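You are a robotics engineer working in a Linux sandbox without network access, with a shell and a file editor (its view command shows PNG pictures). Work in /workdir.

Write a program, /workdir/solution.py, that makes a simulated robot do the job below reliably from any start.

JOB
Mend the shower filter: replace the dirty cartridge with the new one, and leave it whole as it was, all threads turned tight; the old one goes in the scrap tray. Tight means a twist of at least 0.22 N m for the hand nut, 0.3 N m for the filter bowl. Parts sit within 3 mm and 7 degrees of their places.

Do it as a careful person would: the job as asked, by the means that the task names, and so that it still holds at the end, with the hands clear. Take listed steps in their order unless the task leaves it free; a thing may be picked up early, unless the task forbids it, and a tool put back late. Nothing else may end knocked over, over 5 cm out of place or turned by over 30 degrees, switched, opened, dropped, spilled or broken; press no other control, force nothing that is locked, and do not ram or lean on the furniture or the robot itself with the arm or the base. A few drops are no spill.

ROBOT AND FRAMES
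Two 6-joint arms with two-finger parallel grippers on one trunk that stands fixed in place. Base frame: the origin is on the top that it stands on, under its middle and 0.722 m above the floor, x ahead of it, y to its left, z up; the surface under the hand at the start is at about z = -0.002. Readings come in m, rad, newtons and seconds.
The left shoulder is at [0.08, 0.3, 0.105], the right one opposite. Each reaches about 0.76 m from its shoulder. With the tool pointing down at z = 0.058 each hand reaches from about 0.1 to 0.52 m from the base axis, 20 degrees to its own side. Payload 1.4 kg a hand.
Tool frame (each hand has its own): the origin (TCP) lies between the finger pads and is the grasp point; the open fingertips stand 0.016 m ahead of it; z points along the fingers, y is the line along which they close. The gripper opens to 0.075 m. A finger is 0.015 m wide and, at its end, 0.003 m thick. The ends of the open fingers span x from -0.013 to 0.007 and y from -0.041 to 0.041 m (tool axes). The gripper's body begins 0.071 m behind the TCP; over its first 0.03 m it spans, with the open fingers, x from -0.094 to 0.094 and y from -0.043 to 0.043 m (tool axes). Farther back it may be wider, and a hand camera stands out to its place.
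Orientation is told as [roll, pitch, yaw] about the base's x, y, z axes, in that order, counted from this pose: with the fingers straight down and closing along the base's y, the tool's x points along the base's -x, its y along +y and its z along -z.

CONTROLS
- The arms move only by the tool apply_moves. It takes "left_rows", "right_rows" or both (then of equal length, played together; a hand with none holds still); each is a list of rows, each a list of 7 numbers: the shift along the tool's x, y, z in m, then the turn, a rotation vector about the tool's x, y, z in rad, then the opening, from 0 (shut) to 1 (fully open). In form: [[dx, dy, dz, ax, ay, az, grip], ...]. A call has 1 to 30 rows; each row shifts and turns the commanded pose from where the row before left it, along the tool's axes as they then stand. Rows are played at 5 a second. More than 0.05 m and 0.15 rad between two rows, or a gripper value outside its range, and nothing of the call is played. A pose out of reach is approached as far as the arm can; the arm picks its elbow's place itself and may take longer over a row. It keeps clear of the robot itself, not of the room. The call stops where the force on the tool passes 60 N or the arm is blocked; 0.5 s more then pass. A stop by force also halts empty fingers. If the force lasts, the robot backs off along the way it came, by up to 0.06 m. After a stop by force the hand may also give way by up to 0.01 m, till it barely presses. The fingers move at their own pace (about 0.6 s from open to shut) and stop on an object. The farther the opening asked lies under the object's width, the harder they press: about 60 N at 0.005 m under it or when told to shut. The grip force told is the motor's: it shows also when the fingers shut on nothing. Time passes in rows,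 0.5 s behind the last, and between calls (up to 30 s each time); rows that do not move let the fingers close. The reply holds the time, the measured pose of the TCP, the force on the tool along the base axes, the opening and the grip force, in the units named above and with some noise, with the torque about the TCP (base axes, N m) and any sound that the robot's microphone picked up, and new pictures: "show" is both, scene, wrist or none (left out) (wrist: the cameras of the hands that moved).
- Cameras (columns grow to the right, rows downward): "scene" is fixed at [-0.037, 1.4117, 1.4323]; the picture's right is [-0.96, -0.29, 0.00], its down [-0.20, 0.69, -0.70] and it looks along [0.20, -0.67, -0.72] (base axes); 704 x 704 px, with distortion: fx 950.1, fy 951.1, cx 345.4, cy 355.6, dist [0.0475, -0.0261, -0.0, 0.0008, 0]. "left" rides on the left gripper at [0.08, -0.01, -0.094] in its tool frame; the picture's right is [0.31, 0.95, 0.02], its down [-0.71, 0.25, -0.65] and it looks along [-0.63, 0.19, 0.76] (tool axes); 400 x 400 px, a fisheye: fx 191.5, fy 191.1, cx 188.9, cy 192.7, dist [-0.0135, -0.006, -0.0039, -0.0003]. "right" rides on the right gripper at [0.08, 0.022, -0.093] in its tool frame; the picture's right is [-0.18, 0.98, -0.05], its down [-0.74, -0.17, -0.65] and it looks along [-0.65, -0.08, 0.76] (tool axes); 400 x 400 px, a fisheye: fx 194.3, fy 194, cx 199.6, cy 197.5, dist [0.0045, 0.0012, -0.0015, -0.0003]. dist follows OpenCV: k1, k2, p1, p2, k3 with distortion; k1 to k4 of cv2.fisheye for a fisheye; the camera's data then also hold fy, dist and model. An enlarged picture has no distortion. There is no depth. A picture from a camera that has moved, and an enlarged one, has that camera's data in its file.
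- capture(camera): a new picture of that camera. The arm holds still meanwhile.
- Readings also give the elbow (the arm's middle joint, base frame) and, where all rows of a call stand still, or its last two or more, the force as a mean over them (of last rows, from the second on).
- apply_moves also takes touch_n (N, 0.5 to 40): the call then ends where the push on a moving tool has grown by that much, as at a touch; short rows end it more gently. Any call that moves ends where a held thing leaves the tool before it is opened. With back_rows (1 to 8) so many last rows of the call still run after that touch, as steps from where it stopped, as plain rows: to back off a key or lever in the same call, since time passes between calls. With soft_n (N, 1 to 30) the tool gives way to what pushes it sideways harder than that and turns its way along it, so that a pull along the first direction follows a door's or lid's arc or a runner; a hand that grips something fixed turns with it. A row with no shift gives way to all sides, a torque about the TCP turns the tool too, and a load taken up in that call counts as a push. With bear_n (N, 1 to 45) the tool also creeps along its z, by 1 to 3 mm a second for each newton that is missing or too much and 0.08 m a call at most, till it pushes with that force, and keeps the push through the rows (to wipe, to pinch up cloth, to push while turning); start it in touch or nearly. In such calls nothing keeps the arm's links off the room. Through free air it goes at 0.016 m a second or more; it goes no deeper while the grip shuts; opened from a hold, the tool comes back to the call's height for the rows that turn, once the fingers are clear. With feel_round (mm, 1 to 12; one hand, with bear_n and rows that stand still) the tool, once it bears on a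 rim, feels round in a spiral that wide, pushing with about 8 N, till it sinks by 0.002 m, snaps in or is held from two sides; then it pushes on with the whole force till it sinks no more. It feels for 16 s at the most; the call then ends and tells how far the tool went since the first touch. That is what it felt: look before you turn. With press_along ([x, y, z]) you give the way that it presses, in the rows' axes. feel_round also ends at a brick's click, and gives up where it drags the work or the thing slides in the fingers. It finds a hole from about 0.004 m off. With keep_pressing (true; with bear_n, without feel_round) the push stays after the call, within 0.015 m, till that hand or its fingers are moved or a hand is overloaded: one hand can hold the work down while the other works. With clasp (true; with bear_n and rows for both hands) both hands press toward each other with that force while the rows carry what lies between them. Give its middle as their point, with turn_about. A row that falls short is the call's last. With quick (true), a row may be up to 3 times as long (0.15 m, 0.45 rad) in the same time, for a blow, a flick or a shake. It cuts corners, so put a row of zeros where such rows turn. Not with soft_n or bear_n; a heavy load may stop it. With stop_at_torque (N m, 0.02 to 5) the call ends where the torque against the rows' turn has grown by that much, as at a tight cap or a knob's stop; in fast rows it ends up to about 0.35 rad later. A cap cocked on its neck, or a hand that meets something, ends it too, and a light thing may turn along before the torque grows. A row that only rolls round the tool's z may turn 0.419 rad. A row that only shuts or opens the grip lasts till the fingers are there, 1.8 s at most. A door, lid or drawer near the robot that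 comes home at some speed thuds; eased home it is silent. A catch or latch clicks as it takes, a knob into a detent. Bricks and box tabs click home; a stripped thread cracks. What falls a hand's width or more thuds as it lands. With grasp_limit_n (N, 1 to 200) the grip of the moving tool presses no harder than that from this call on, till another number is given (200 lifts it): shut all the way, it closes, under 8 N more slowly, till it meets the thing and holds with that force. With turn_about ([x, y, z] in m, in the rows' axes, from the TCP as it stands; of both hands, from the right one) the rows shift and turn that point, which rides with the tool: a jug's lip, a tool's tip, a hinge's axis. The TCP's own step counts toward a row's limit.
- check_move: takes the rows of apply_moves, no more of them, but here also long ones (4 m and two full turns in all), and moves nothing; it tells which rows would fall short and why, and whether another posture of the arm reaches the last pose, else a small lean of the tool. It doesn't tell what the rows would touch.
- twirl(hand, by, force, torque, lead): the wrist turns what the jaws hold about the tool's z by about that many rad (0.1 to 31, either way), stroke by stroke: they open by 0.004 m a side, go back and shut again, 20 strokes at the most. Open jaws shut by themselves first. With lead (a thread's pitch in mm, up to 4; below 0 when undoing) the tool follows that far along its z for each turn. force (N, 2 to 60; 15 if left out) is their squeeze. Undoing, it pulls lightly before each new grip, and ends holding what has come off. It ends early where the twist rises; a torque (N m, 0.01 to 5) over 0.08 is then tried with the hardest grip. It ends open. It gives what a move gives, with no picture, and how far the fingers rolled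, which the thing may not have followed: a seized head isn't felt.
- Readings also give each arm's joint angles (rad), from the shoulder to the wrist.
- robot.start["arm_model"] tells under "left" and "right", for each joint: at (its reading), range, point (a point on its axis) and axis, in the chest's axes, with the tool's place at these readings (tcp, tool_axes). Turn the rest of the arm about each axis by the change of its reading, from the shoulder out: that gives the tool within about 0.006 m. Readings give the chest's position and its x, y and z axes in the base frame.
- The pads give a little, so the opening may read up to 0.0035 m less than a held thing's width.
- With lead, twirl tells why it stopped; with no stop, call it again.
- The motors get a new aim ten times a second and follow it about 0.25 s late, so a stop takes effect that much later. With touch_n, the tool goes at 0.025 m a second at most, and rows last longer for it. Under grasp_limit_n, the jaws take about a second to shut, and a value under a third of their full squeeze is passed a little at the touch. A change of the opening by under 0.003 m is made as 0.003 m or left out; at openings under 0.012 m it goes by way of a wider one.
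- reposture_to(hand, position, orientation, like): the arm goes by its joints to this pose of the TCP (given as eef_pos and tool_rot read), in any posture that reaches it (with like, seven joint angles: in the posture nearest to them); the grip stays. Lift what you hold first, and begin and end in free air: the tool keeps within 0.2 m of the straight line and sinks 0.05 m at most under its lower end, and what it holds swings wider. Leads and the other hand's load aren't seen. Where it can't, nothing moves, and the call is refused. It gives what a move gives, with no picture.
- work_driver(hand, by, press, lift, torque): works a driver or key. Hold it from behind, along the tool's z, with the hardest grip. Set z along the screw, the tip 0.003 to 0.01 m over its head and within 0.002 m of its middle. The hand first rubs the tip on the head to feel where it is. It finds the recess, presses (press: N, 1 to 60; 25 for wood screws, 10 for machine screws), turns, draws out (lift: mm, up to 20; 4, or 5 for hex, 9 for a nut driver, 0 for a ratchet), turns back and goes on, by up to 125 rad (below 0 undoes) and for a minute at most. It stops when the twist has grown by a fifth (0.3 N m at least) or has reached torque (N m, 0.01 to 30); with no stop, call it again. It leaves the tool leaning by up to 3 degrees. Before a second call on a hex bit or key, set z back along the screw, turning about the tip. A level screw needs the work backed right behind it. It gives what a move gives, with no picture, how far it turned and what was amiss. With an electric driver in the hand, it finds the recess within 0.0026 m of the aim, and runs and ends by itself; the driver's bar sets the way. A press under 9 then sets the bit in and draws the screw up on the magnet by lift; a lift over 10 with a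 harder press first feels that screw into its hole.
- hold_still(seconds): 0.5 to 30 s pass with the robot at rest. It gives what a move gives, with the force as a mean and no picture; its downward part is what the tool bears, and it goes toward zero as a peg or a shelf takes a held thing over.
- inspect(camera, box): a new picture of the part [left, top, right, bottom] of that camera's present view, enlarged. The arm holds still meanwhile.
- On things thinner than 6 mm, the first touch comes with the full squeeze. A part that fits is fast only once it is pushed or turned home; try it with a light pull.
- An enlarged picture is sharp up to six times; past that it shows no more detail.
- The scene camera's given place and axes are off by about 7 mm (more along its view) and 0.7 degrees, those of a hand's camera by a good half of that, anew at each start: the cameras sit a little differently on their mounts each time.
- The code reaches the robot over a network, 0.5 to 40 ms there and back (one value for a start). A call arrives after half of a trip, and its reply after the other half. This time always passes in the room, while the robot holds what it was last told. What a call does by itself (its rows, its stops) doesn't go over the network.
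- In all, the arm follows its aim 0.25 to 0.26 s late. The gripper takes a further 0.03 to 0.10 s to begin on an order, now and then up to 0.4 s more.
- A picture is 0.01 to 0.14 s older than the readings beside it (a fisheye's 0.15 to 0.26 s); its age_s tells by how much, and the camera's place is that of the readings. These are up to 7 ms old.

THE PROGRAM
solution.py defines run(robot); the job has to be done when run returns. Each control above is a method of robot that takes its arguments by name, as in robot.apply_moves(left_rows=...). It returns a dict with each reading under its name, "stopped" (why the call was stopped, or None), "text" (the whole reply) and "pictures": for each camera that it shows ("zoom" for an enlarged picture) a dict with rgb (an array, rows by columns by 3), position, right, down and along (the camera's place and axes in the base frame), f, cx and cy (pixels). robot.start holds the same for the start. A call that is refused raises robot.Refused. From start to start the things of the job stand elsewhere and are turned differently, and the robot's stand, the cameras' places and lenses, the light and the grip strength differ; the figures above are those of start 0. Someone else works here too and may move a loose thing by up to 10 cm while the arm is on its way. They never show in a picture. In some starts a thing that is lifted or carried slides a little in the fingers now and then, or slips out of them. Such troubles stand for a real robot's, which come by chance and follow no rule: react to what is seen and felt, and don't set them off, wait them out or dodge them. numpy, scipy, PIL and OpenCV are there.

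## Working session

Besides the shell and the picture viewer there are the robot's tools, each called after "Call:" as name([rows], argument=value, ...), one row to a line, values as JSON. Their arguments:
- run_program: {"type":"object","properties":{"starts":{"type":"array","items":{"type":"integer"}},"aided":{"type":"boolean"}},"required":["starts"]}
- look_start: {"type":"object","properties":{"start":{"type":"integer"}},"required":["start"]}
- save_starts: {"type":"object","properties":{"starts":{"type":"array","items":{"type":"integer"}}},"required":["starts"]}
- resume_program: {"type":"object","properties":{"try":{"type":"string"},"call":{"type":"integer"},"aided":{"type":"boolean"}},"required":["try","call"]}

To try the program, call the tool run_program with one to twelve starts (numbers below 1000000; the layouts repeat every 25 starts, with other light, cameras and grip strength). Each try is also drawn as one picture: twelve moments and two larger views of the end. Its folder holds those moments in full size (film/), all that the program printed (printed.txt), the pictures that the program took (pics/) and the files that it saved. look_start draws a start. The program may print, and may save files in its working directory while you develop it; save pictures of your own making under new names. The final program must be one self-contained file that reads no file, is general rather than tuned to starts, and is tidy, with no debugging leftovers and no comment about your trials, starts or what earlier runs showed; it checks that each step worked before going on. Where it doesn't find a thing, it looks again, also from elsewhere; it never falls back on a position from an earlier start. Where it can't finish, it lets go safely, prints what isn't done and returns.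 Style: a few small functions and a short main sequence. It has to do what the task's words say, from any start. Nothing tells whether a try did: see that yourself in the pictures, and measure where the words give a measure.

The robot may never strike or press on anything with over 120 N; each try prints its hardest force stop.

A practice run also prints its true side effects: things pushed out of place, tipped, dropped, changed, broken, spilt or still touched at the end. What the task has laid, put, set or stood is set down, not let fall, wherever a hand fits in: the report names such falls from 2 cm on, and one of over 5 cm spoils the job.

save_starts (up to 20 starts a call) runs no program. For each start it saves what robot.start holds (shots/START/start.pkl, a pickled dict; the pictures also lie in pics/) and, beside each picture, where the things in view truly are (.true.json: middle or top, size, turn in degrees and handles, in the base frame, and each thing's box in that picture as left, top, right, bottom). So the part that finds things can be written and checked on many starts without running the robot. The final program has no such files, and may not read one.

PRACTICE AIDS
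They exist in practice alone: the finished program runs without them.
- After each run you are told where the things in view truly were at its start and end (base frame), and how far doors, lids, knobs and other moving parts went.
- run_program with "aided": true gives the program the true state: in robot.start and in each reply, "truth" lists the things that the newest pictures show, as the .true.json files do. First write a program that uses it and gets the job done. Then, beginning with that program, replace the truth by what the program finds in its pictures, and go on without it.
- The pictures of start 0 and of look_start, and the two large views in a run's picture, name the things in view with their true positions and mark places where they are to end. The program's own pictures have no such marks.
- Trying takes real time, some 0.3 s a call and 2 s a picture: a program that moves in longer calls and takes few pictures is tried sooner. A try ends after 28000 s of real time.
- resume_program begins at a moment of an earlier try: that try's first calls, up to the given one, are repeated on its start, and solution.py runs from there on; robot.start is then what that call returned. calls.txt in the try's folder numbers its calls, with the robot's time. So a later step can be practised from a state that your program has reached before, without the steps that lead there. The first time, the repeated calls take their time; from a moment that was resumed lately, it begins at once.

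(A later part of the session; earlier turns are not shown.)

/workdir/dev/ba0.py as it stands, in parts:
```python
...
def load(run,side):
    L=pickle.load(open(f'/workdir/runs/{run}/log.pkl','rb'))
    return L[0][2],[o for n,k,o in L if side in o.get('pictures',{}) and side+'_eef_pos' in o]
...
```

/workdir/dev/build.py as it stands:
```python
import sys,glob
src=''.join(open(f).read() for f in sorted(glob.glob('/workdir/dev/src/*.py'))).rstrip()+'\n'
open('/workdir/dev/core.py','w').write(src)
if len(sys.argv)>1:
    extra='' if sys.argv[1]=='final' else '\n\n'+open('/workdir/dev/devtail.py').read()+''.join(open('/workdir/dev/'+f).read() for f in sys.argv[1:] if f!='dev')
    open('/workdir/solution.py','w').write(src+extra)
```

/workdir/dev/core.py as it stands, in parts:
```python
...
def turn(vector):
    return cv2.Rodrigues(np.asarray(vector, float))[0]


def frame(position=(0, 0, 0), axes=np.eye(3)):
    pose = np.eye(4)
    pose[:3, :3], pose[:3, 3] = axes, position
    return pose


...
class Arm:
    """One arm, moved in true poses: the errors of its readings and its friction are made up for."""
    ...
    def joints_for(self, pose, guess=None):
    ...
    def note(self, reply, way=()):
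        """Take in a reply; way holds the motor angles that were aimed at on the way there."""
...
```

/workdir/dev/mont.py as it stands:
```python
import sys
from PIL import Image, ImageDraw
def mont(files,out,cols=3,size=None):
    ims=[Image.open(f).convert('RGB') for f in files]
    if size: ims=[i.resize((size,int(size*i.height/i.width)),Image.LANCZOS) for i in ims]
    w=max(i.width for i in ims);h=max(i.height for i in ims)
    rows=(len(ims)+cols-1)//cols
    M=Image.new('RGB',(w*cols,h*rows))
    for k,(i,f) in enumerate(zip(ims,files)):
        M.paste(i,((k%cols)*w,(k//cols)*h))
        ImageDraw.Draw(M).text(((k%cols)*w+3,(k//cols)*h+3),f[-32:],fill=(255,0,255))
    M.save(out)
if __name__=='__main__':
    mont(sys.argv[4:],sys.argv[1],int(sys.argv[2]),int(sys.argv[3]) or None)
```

Call:
run_program(starts=[1,9,3], aided=true)

```text
start 1: the program ran to its end; ended at 148 s after 176 calls; force stops 0; side effects: none; picture: runs/007_start1/film.png
truly, at the start (base frame, m): new cartridge middle [0.267, -0.223, 0.015], turned -154.0 degrees; spacer disc middle [0.314, 0.259, 0.083], turned -109.0 degrees; carbon block middle [0.312, 0.26, 0.102], turned -109.0 degrees; filter bowl middle [0.312, 0.26, 0.1], turned -107.0 degrees; dirty cartridge middle [0.317, 0.258, 0.062], turned -105.0 degrees; scrap tray top [0.375, 0.069, 0.013], turned -28.0 degrees; filter head middle [0.316, 0.259, 0.069], turned -109.0 degrees; blue dish middle [0.489, -0.339, 0.007], turned 104.0 degrees; service board middle [0.308, 0.189, 0.006], turned -94.0 degrees; cedar block middle [0.542, 0.268, 0.008], turned 124.0 degrees; folded yellow t-shirt middle [0.564, -0.166, 0.033], turned 90.0 degrees; folded red t-shirt middle [0.553, -0.159, 0.012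], turned 88.0 degrees; linen tray middle [0.557, -0.163, 0.003], turned 89.0 degrees; scrap tray middle [0.375, 0.069, 0.02], turned -28.0 degrees; teal t-shirt middle [0.541, 0.095, 0.029], its own corners (two of the hem, then the upper outer ends) [[0.619, 0.103, -0.001], [0.558, 0.087, -0.001], [0.519, 0.186, -0.002], [0.604, 0.023, -0.002]], the middle of its top edge [0.462, 0.132, 0.003], 20% lying open; filter leaflet middle [0.553, 0.551, 0.13], turned -91.0 degrees
truly, at the end (base frame, m): new cartridge middle [0.267, -0.223, 0.015], turned -154.0 degrees; spacer disc middle [0.314, 0.259, 0.083], turned -109.0 degrees; carbon block middle [0.312, 0.26, 0.102], turned -109.0 degrees; filter bowl middle [0.312, 0.26, 0.1], turned -107.0 degrees; dirty cartridge middle [0.317, 0.258, 0.062], turned -105.0 degrees; scrap tray top [0.375, 0.069, 0.013], turned -28.0 degrees; blue dish middle [0.489, -0.339, 0.007], turned 104.0 degrees; filter leaflet middle [0.553, 0.551, 0.13], turned -91.0 degrees; filter head middle [0.316, 0.259, 0.069], turned -109.0 degrees; folded yellow t-shirt middle [0.564, -0.166, 0.033], turned 90.0 degrees; folded red t-shirt middle [0.553, -0.159, 0.012], turned 88.0 degrees; linen tray middle [0.557, -0.163, 0.003], turned 89.0 degrees; service board middle [0.308, 0.189, 0.006], turned -94.0 degrees; cedar block middle [0.542, 0.268, 0.008], turned 124.0 degrees; scrap tray middle [0.375, 0.069, 0.02], turned -28.0 degrees; teal t-shirt middle [0.541, 0.095, 0.029], its own corners (two of the hem, then the upper outer ends) [[0.619, 0.103, -0.001], [0.558, 0.087, -0.001], [0.519, 0.186, -0.002], [0.604, 0.023, -0.002]], the middle of its top edge [0.462, 0.132, 0.003], 20% lying open

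start 9: the program ran to its end; ended at 142 s after 166 calls; force stops 0; side effects: none; picture: runs/007_start9/film.png
truly, at the start (base frame, m): new cartridge middle [0.23, -0.208, 0.024], turned -69.0 degrees; spacer disc middle [0.367, 0.235, 0.085], turned -78.0 degrees; carbon block middle [0.367, 0.235, 0.105], turned -77.0 degrees; filter bowl middle [0.367, 0.235, 0.103], turned 84.0 degrees; dirty cartridge middle [0.368, 0.235, 0.063], turned -77.0 degrees; scrap tray top [0.37, 0.061, 0.01], turned -3.0 degrees; filter head middle [0.367, 0.235, 0.071], turned -64.0 degrees; blue dish middle [0.437, -0.388, 0.004], turned 88.0 degrees; folded yellow t-shirt middle [0.539, -0.231, 0.031], turned 83.0 degrees; folded red t-shirt middle [0.529, -0.222, 0.01], turned 81.0 degrees; linen tray middle [0.532, -0.227, 0.001], turned 82.0 degrees; service board middle [0.313, 0.146, 0.004], turned -98.0 degrees; cedar block middle [0.515, 0.235, 0.006], turned 102.0 degrees; scrap tray middle [0.37, 0.061, 0.017], turned -3.0 degrees; filter leaflet middle [0.613, 0.482, 0.128], turned -96.0 degrees; teal t-shirt middle [0.548, 0.03, 0.027], its own corners (two of the hem, then the upper outer ends) [[0.626, 0.029, -0.003], [0.564, 0.02, -0.004], [0.537, 0.124, -0.004], [0.602, -0.048, -0.004]], the middle of its top edge [0.474, 0.077, 0.001], 20% lying open
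truly, at the end (base frame, m): new cartridge middle [0.23, -0.208, 0.024], turned -69.0 degrees; spacer disc middle [0.367, 0.235, 0.085], turned -78.0 degrees; carbon block middle [0.367, 0.235, 0.105], turned -77.0 degrees; filter bowl middle [0.367, 0.235, 0.103], turned 84.0 degrees; dirty cartridge middle [0.368, 0.235, 0.063], turned -77.0 degrees; scrap tray top [0.37, 0.061, 0.01], turned -3.0 degrees; blue dish middle [0.437, -0.388, 0.004], turned 88.0 degrees; folded yellow t-shirt middle [0.539, -0.231, 0.031], turned 83.0 degrees; folded red t-shirt middle [0.529, -0.222, 0.01], turned 81.0 degrees; linen tray middle [0.532, -0.227, 0.001], turned 82.0 degrees; filter leaflet middle [0.613, 0.482, 0.128], turned -96.0 degrees; filter head middle [0.367, 0.235, 0.071], turned -64.0 degrees; cedar block middle [0.515, 0.235, 0.006], turned 102.0 degrees; service board middle [0.313, 0.146, 0.004], turned -98.0 degrees; teal t-shirt middle [0.548, 0.03, 0.027], its own corners (two of the hem, then the upper outer ends) [[0.626, 0.029, -0.003], [0.564, 0.02, -0.004], [0.537, 0.124, -0.004], [0.602, -0.048, -0.004]], the middle of its top edge [0.474, 0.077, 0.001], 20% lying open; scrap tray middle [0.37, 0.061, 0.017], turned -3.0 degrees

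start 3: the program ran to its end; ended at 147 s after 169 calls; force stops 0; side effects: none; picture: runs/007_start3/film.png
truly, at the start (base frame, m): new cartridge middle [0.341, -0.523, 0.021], turned -95.0 degrees; spacer disc middle [0.277, -0.136, 0.078], turned -81.0 degrees; carbon block middle [0.277, -0.136, 0.099], turned -81.0 degrees; hand nut middle [0.277, -0.136, 0.12], turned -81.0 degrees; filter bowl middle [0.277, -0.136, 0.096], turned -81.0 degrees; dirty cartridge middle [0.277, -0.136, 0.055], turned -81.0 degrees; scrap tray top [0.354, -0.35, 0.006], turned -64.0 degrees; scrap tray middle [0.354, -0.35, 0.013], turned -64.0 degrees; service board middle [0.29, -0.214, 0.0], turned -81.0 degrees; teal t-shirt middle [0.554, -0.268, 0.023], its own corners (two of the hem, then the upper outer ends) [[0.629, -0.246, -0.008], [0.573, -0.273, -0.008], [0.517, -0.182, -0.008], [0.629, -0.327, -0.008]], the middle of its top edge [0.47, -0.245, -0.003], 20% lying open; filter leaflet middle [0.483, 0.182, 0.123], turned -82.0 degrees; filter head middle [0.277, -0.136, 0.063], turned -81.0 degrees; cedar block middle [0.575, -0.072, 0.001], turned 142.0 degrees; folded red t-shirt middle [0.607, -0.511, 0.014], turned 99.0 degrees; folded yellow t-shirt middle [0.633, -0.516, 0.041], turned 101.0 degrees; linen tray middle [0.615, -0.519, -0.003], turned 99.0 degrees
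truly, at the end (base frame, m): new cartridge middle [0.341, -0.523, 0.021], turned -95.0 degrees; spacer disc middle [0.277, -0.136, 0.078], turned -81.0 degrees; carbon block middle [0.277, -0.136, 0.099], turned -81.0 degrees; hand nut middle [0.277, -0.136, 0.12], turned -81.0 degrees; filter bowl middle [0.277, -0.136, 0.096], turned -81.0 degrees; dirty cartridge middle [0.277, -0.136, 0.055], turned -81.0 degrees; scrap tray top [0.354, -0.35, 0.006], turned -64.0 degrees; filter head middle [0.277, -0.136, 0.063], turned -81.0 degrees; filter leaflet middle [0.483, 0.182, 0.123], turned -82.0 degrees; service board middle [0.29, -0.214, 0.0], turned -81.0 degrees; cedar block middle [0.575, -0.072, 0.001], turned 142.0 degrees; scrap tray middle [0.354, -0.35, 0.013], turned -64.0 degrees; teal t-shirt middle [0.554, -0.268, 0.023], its own corners (two of the hem, then the upper outer ends) [[0.629, -0.246, -0.008], [0.573, -0.273, -0.008], [0.517, -0.182, -0.008], [0.629, -0.327, -0.008]], the middle of its top edge [0.47, -0.245, -0.003], 20% lying open
```

```bash
cd /workdir && cat runs/007_start1/out.txt | sed 's/  */ /g; s/\[ /[/g'; for s in 9 3; do grep -v '^\[.*\] \[' runs/007_start$s/out.txt | sed 's/  */ /g' | sed '3d;6d'; done; python3 dev/mont.py dev/m1.png 4 0 $(for s in 1 9 3; do ls runs/007_start$s/pics/*zoom.png | sed -n '1p;4,6p'; done)
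```

```text
0.24508575770996757
2619
[0. 8.5 2. 31. -64.4 -36.4 0. 18.4 11.6 8.7 38.7 0. 3.2 -1.4 2.1 -1.4 -12.4 0.4]
[0. 4.6 10.3 6.6 0.3 4. 0. 3.2 4.4 4.9 9.7 0. 0.7 0.7 0.8 0.8 1.1 3.9]
0.258844151412678
4666
[0. 8.4 3.8 29.5 -64.4 -36.4 0. 19.9 10.8 9.8 40.3 0. 3.1 -1.1 2.4 -2.2 -12.9 0.4]
[0. 3.7 7.4 4.5 0.3 4. 0. 2.9 4.3 4.6 8.1 0. 0.6 0.6 0.6 0.6 0.8 3.9]
[-0.3 1.8 -1.3] [-0.8 -0.6 -1. ] [-0.3 -0.8 -0. ] [-0.5 -1.2 -0.3] [-0.5 -0.2 0.1] [-0.8 0.9 0.1] [-0.8 0.9 0.2] [-0.5 0.8 0.4] [-0.5 0.7 0.4] [0.1 -0.9 -1. ] [1. -0.1 0.3] False
[1.9 0.9 0.7] [0.9 0.6 1.5] [0.1 0.3 0.7] [0.6 0.6 0.9] <down
[0. 0.6 -1.3] [-0.9 0.1 -0.5] [-1. 0.1 -0.6] [0.5 0.9 2.4] [0.5 0.7 1.7] [0.1 0.4 -0.4] [-0.1 0.5 -0.1] [-0.1 0.3 -0.2] True
[-2.4 0.2 -1.4] [2.9 0.9 0.6] [1.6 0.4 1. ] [-1.2 0.5 -1.1] [-1.6 1.4 -1.2] [-0.7 1. -0.1] [-0.3 0.2 -0.2] [-0.2 -0.2 -0.5] [-0.1 -0.4 -0.5] [-0.1 -0.3 -0.5] [-0.1 -0.3 -0.5] False
[1.7 0.5 0.3] [0.7 0.2 -0.6] [0.1 -0. -0.6] [-0. 0.1 -0.6] [-0. 0.1 -0.6] [-1.1 0.1 -0.4] [0.6 1.1 -0.4] [0.5 1.2 -0.4] [-0.6 -0.1 -0.3] [-0.4 -0.4 -0.3] [0.1 -0.4 -0.5] False
[1.1 0.2 0.1] [1.5 0.5 1.2] [0.9 0.1 -0. ] [1.3 0.3 0.8] <down
[-1.2 1.1 -2.4] [-0.6 0.7 1. ] [1.4 -0.3 0.6] [0. -0.3 0.2] True
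[0.3 1.4 -0.7] [-1.5 0.2 -1.2] [-1.3 0.3 -1.1] [-0.2 0.5 -0.5] [0.3 -0.4 -0.4] [0.6 -0.5 0.1] [-0.3 1. -0. ] [-0.3 0.9 -0. ] [-0.5 1. 0. ] [-1.3 0.3 0.4] [-0.1 0.2 0.4] False
[-0.1 1.8 0.4] [0.4 0. -1.6] [-0.6 -1.1 -0.4] [-0.3 -1.3 -0.5] [0. -0.4 0.2] [-0.4 0.7 -0. ] [0.3 0.6 0.7] [0.5 -0.1 0.6] [0.5 -0.1 0.5] [0.5 -0.1 0.4] [0.5 -0.1 0.5] False
[1.3 0.4 0.7] [1.2 0.4 1.3] [1.5 0.6 2. ] [1.5 0.5 0.9] <down
[-2.2 0.1 -1.8] [-0.5 1.1 0.8] [-1. 0.6 0.2] [-0.6 0.1 0.1] [0.4 -1.1 0. ] [0.8 -0.2 0. ] [0. 1.1 0. ] [-1. 1.2 -0.6] [-0.3 0.2 -0.8] [-0.5 -0.5 -0.7] [-0.2 -0.3 -0.7] False
[-0.7 0.4 -1.4] [-0.7 0.4 -0.2] [0.2 -0.2 0.3] [0.3 -0.3 0.3] [0.3 -0.3 0.3] [0.3 -0.3 0.4] [-0.2 -0.2 0.1] True
[-1.3 -1.5 -2.4] [1. 1.7 0.4] [0.9 1.5 0.6] [-0.2 0.7 -0.7] [-0.1 -0. -0.8] [-0.1 -0. -0.8] [-1.2 -0.8 -0.6] [0.5 0.4 0.7] [2.4 1.6 1.3] [1.1 0.6 -0.6] [-0.2 0.2 -0.4] False
[1.3 1.1 1. ] [0.1 0.4 -0.6] [0.6 0.9 0.7] [0.1 0.6 -0.2] <down
[-0.7 1.8 -1.2] [1.4 -2. -0.9] [0.3 -0.6 -1.4] [-1.2 -0.3 -0.3] [-0.5 0.8 0.3] [0.6 1.2 0.1] [0.8 1. 0.2] [0.5 0.8 -0.3] [0.5 0.8 0.1] [0.4 0.7 0.1] [0.4 0.7 0.1] False
[-1.3 1.1 -0.8] [-1.4 1.2 -0.5] [-0. 0.9 -0.1] [-0.1 0.5 -0.1] [0.4 0.2 0.4] [0.4 0.1 0.4] [0.7 -0.3 0.5] [0.6 -0.3 0.5] [-0. -0.6 -0.3] [0.3 0.7 0.1] [-0.2 0.9 -0.3] False
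real time 129 cpu 5
0.2467683133414368
2740
[ 0. 4.5 10.2 6.8 0.3 4. 0. 3.5 4.4 5. 9.6 0. 0.7 0.8 0.8 0.7 1.1 3.9]
0.24643640940734765
[ 0. 4.8 -6.3 0.1 -50.2 29.6 0. 23. 8.9 1.1 51.9 0. 1.5 1.5 -0.3 4. -2.5 -0.6]
[0. 3.6 8. 5.2 0.3 4. 0. 3.1 4.2 4.5 8.2 0. 0.5 0.6 0.6 0.5 0.8 3.9]
real time 125 cpu 5
0.2492270950395756
3894
[0. 4.1 9.4 6.2 0.3 4. 0. 3.1 4.4 4.7 8.1 0. 0.6 0.7 0.8 0.6 0.9 3.9]
0.24258266177133272
[ 0. 2.8 0.5 42.3 -25. -17.2 0. 16.2 9.4 6.5 37.9 0. -3.8 -0.3 3.7 -3.4 -0.6 -0.1]
[0. 2.7 6.2 4.1 0.2 4. 0. 2.8 4.1 4.4 7.2 0. 0.5 0.6 0.7 0.5 0.7 3.9]
real time 131 cpu 6
```

View /workdir/dev/m1.png

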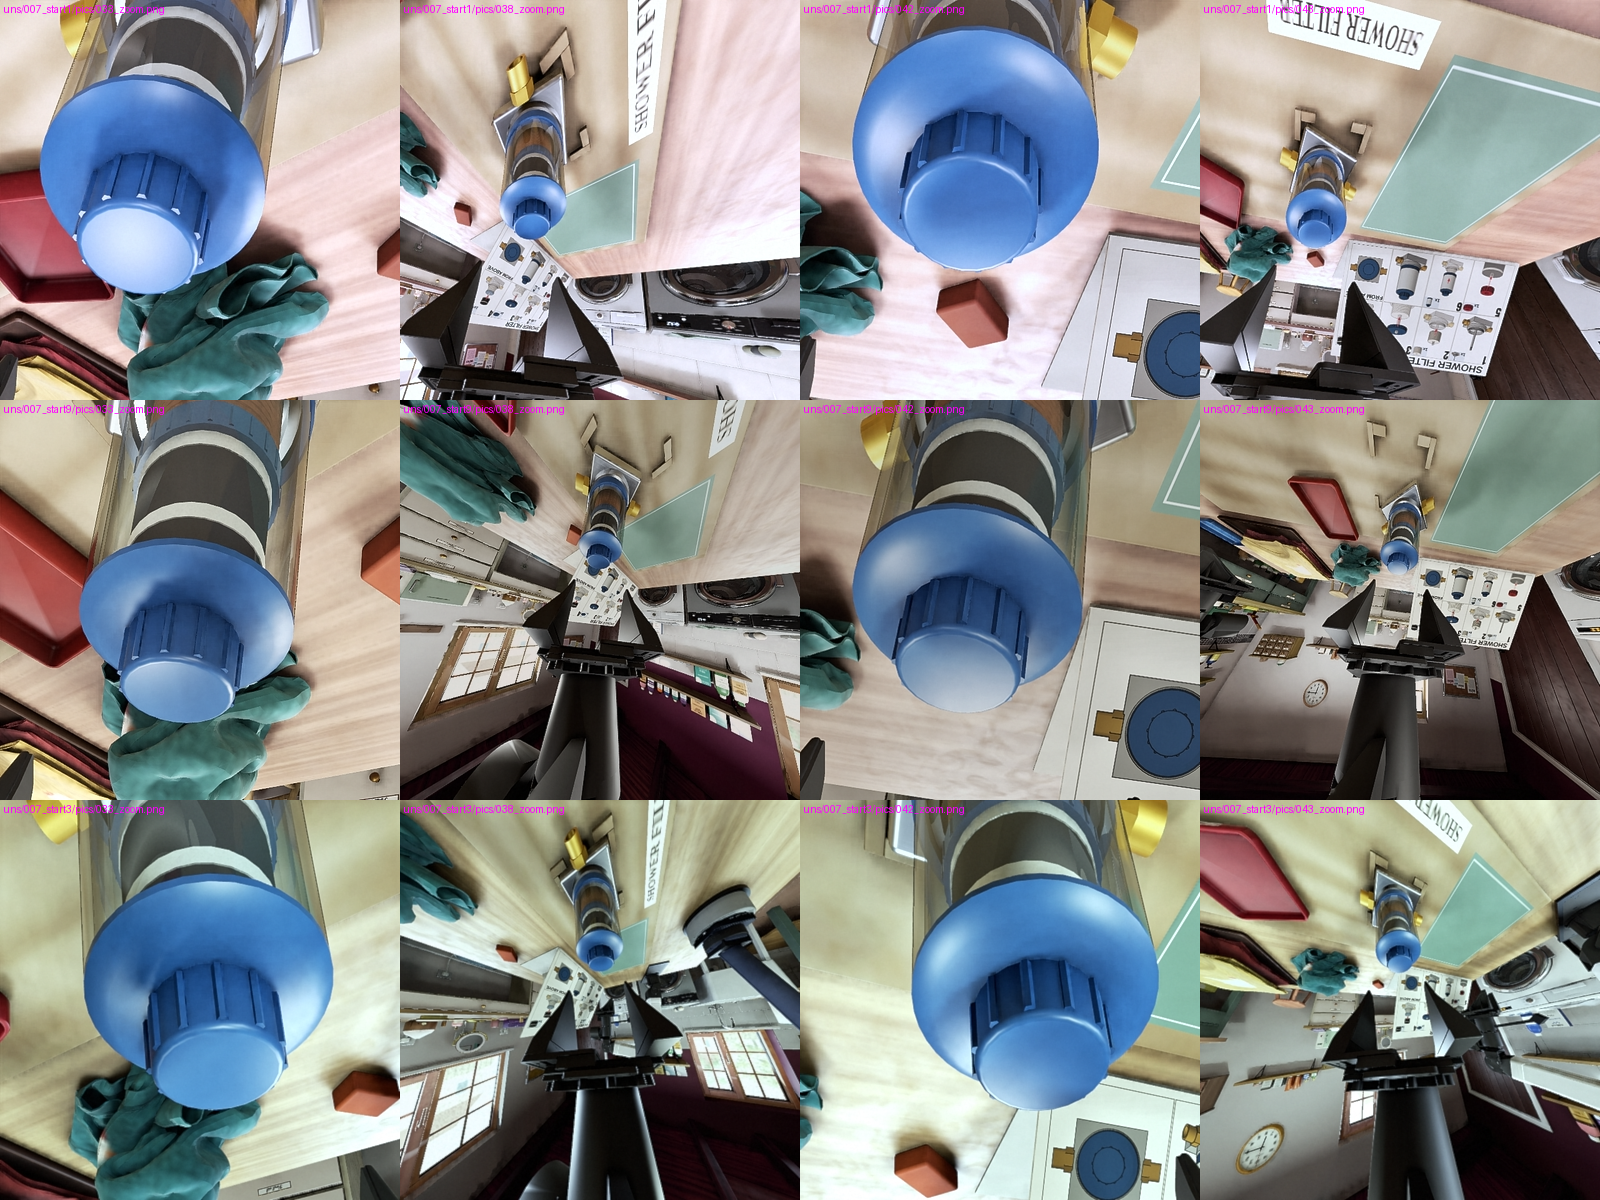

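```bash
cd /workdir
cd dev; cat > st.py <<'E'
from core import *
import pickle,sys
np.set_printoptions(suppress=True,linewidth=200,precision=4)
import matplotlib
E
python3 -c "import matplotlib" ; cat > st.py <<'E'
from core import *
import pickle,sys
np.set_printoptions(suppress=True,linewidth=200,precision=4)
im=np.full((900,1800,3),255,np.uint8)
for row,(run,side) in enumerate((('007_start1','left'),('007_start9','left'),('007_start3','right'))):
    L=pickle.load(open(f'/workdir/runs/{run}/log.pkl','rb'))['log']
    class R: start=L[0][2]
    arm=Arm(R,side); c=arm.command; D=[]
    for n,k,o in L[1:]:
        if n!='apply_moves': continue
        for r in k[side+'_rows']: c=c@frame(r[:3],turn(r[3:6]))
        q0=arm.motors; arm.note(o); qc=arm.joints_for(c)
        if len(k[side+'_rows'])==1: D.append((qc-q0,arm.motors-q0))
    D=np.array(D)*1e3
    for j in range(6):
        o=np.array([150+300*j,150+300*row]); cv2.line(im,o-[140,0],o+[140,0],(0,0,0)); cv2.line(im,o-[0,140],o+[0,140],(0,0,0))
        for t in (-20,-10,10,20): cv2.line(im,o+[t*6,-3],o+[t*6,3],(0,0,0)); cv2.line(im,o+[-3,t*6],o+[3,t*6],(0,0,0))
        for i,(a,b) in enumerate(D[:,:,j]): cv2.circle(im,(o+[a*6,-b*6]).astype(int),2,(255-2*i,0,2*i),-1)
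cv2.imwrite('m1.png',im)
E
python3 st.py
```

```text
Traceback (most recent call last):
  File "<string>", line 1, in <module>
    import matplotlib
ModuleNotFoundError: No module named 'matplotlib'
```

View /workdir/dev/m1.png

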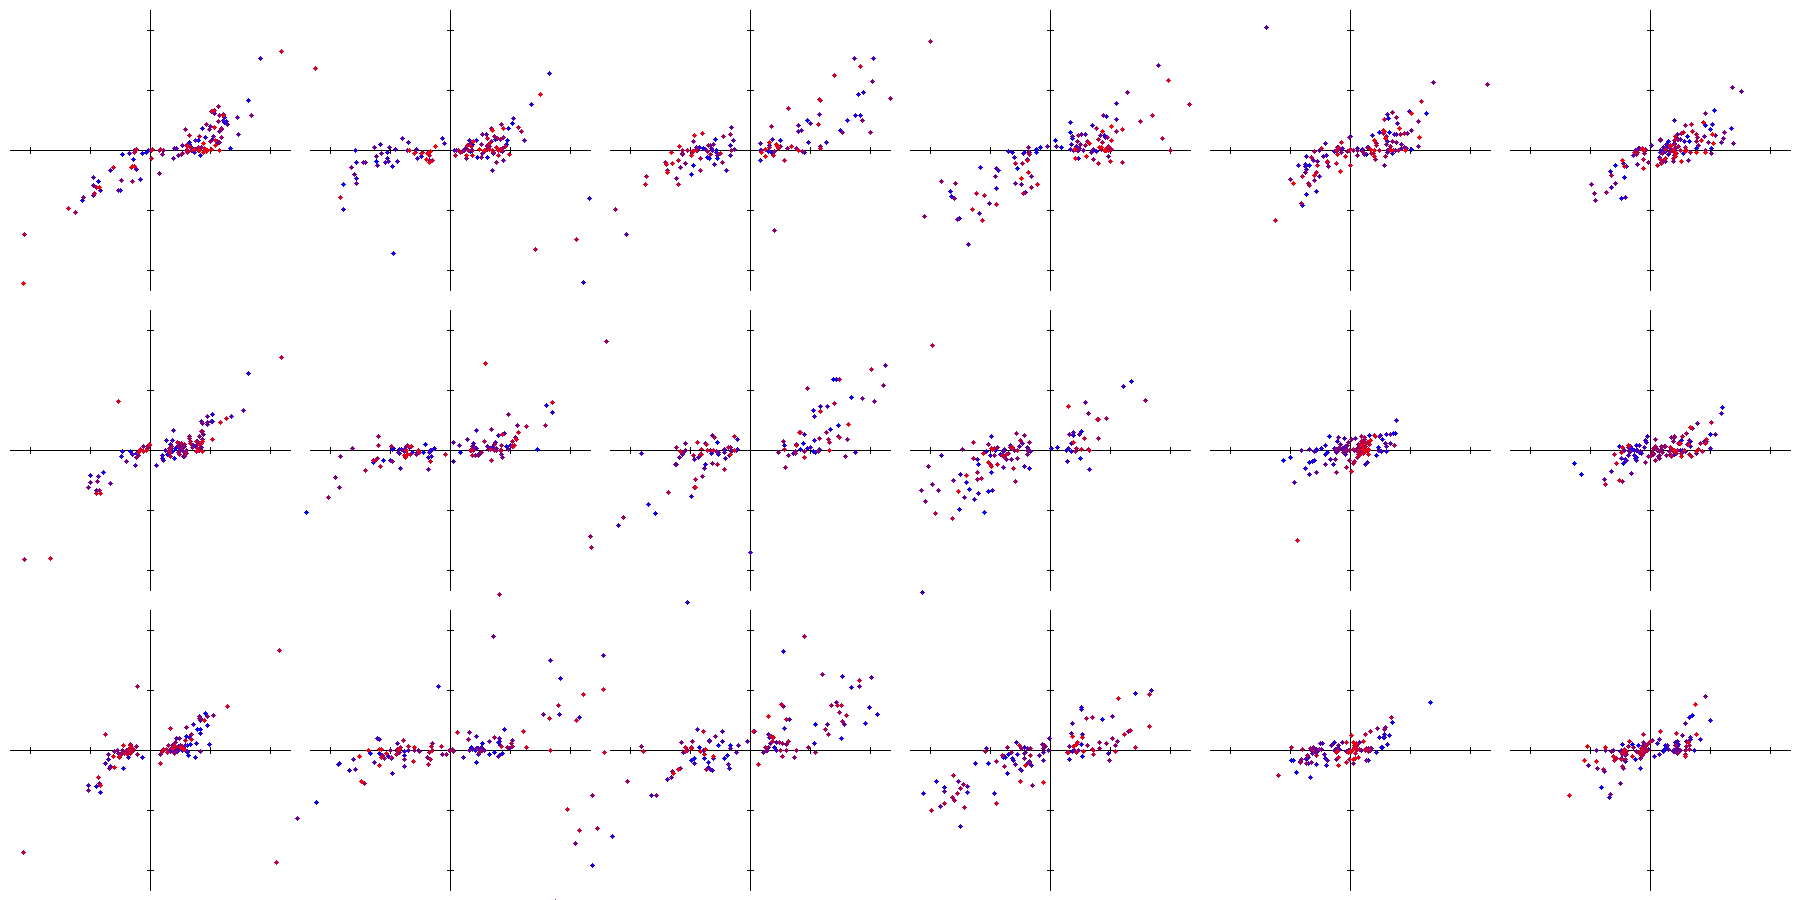

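```bash
cd /workdir; ls; ls dev dev/src runs; cat dev/build.py; cat dev/devtail.py
```

```text
dev
pics
runs
shots
solution.py
start0
dev:
__pycache__
ba0.py
bl.py
build.py
core.py
devtail.py
e1.py
fit0.py
fit1.py
fr0.py
lib0.py
m1.png
m2.png
m3.png
m4.png
mont.py
px.py
src
st.py
tcal.py

dev/src:
a_base.py
b_view.py
c_arm.py
d_calib.py

runs:
003_start10
004_start0
005_start12
005_start16
005_start4
006_start7
007_start1
007_start3
007_start9
import sys,glob
src=''.join(open(f).read() for f in sorted(glob.glob('/workdir/dev/src/*.py'))).rstrip()+'\n'
open('/workdir/dev/core.py','w').write(src)
if len(sys.argv)>1:
    extra='' if sys.argv[1]=='final' else '\n\n'+open('/workdir/dev/devtail.py').read()+''.join(open('/workdir/dev/'+f).read() for f in sys.argv[1:] if f!='dev')
    open('/workdir/solution.py','w').write(src+extra)
# ======== dev only
import sys, pickle, time, traceback
np.set_printoptions(suppress=True, linewidth=250, precision=4)
class Log:
    def __init__(s, robot): s.r=robot; s.log=[('start',{},robot.start)]; s.start=robot.start; s.Refused=robot.Refused; s.T={}; s.see(robot.start); s.n=0
    def see(s,o):
        for t in o.get('truth',[]):
            if 'centre' in t: s.T[t['name']]=t
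    def __getattr__(s, n):
        def f(**k):
            o=getattr(s.r,n)(**k); s.n+=1; s.see(o)
            s.log.append((n,k,{a:b for a,b in o.items() if a not in ('left','right','scene','zoom','pictures')}))
            if o.get('stopped'): print('  STOP call',s.n,o['stopped'])
            snd=[l for l in o['text'].split('\n') if 'sound' in l or 'heard' in l]
            if snd: print('  SOUND call',s.n,snd)
            return o
        return f
    def tr(s,name):
        t=s.T.get(name); return t and (t['centre'],t['yaw'],t['tilt'])
VIEWS=[]
_look=Arm.look
def look(self,*a,**k):
    v=_look(self,*a,**k); v.n=self.robot.n; v.tool=self.pose; v.truth=dict(self.robot.T); v.side=self.side; VIEWS.append(v); return v
Arm.look=look
EXTRA={}
def dev(fn):
    def run(robot):
        out=sys.stdout; sys.stdout=open('out.txt','w',buffering=1); robot=Log(robot); t=time.time()
        try: fn(robot)
        except BaseException: traceback.print_exc(file=sys.stdout); out.write('EXC '+traceback.format_exc()[-300:])
        finally:
            keep=('rgb','focal','centre','fisheye','bulge','pose','motors','slack','n','tool','truth','side')
            pickle.dump(dict(log=robot.log,views=[{k:x for k,x in v.__dict__.items() if k in keep} for v in VIEWS],extra=EXTRA),open('log.pkl','wb'))
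            print('real time',round(time.time()-t),'cpu',round(time.process_time())); sys.stdout.flush()
    return run
```

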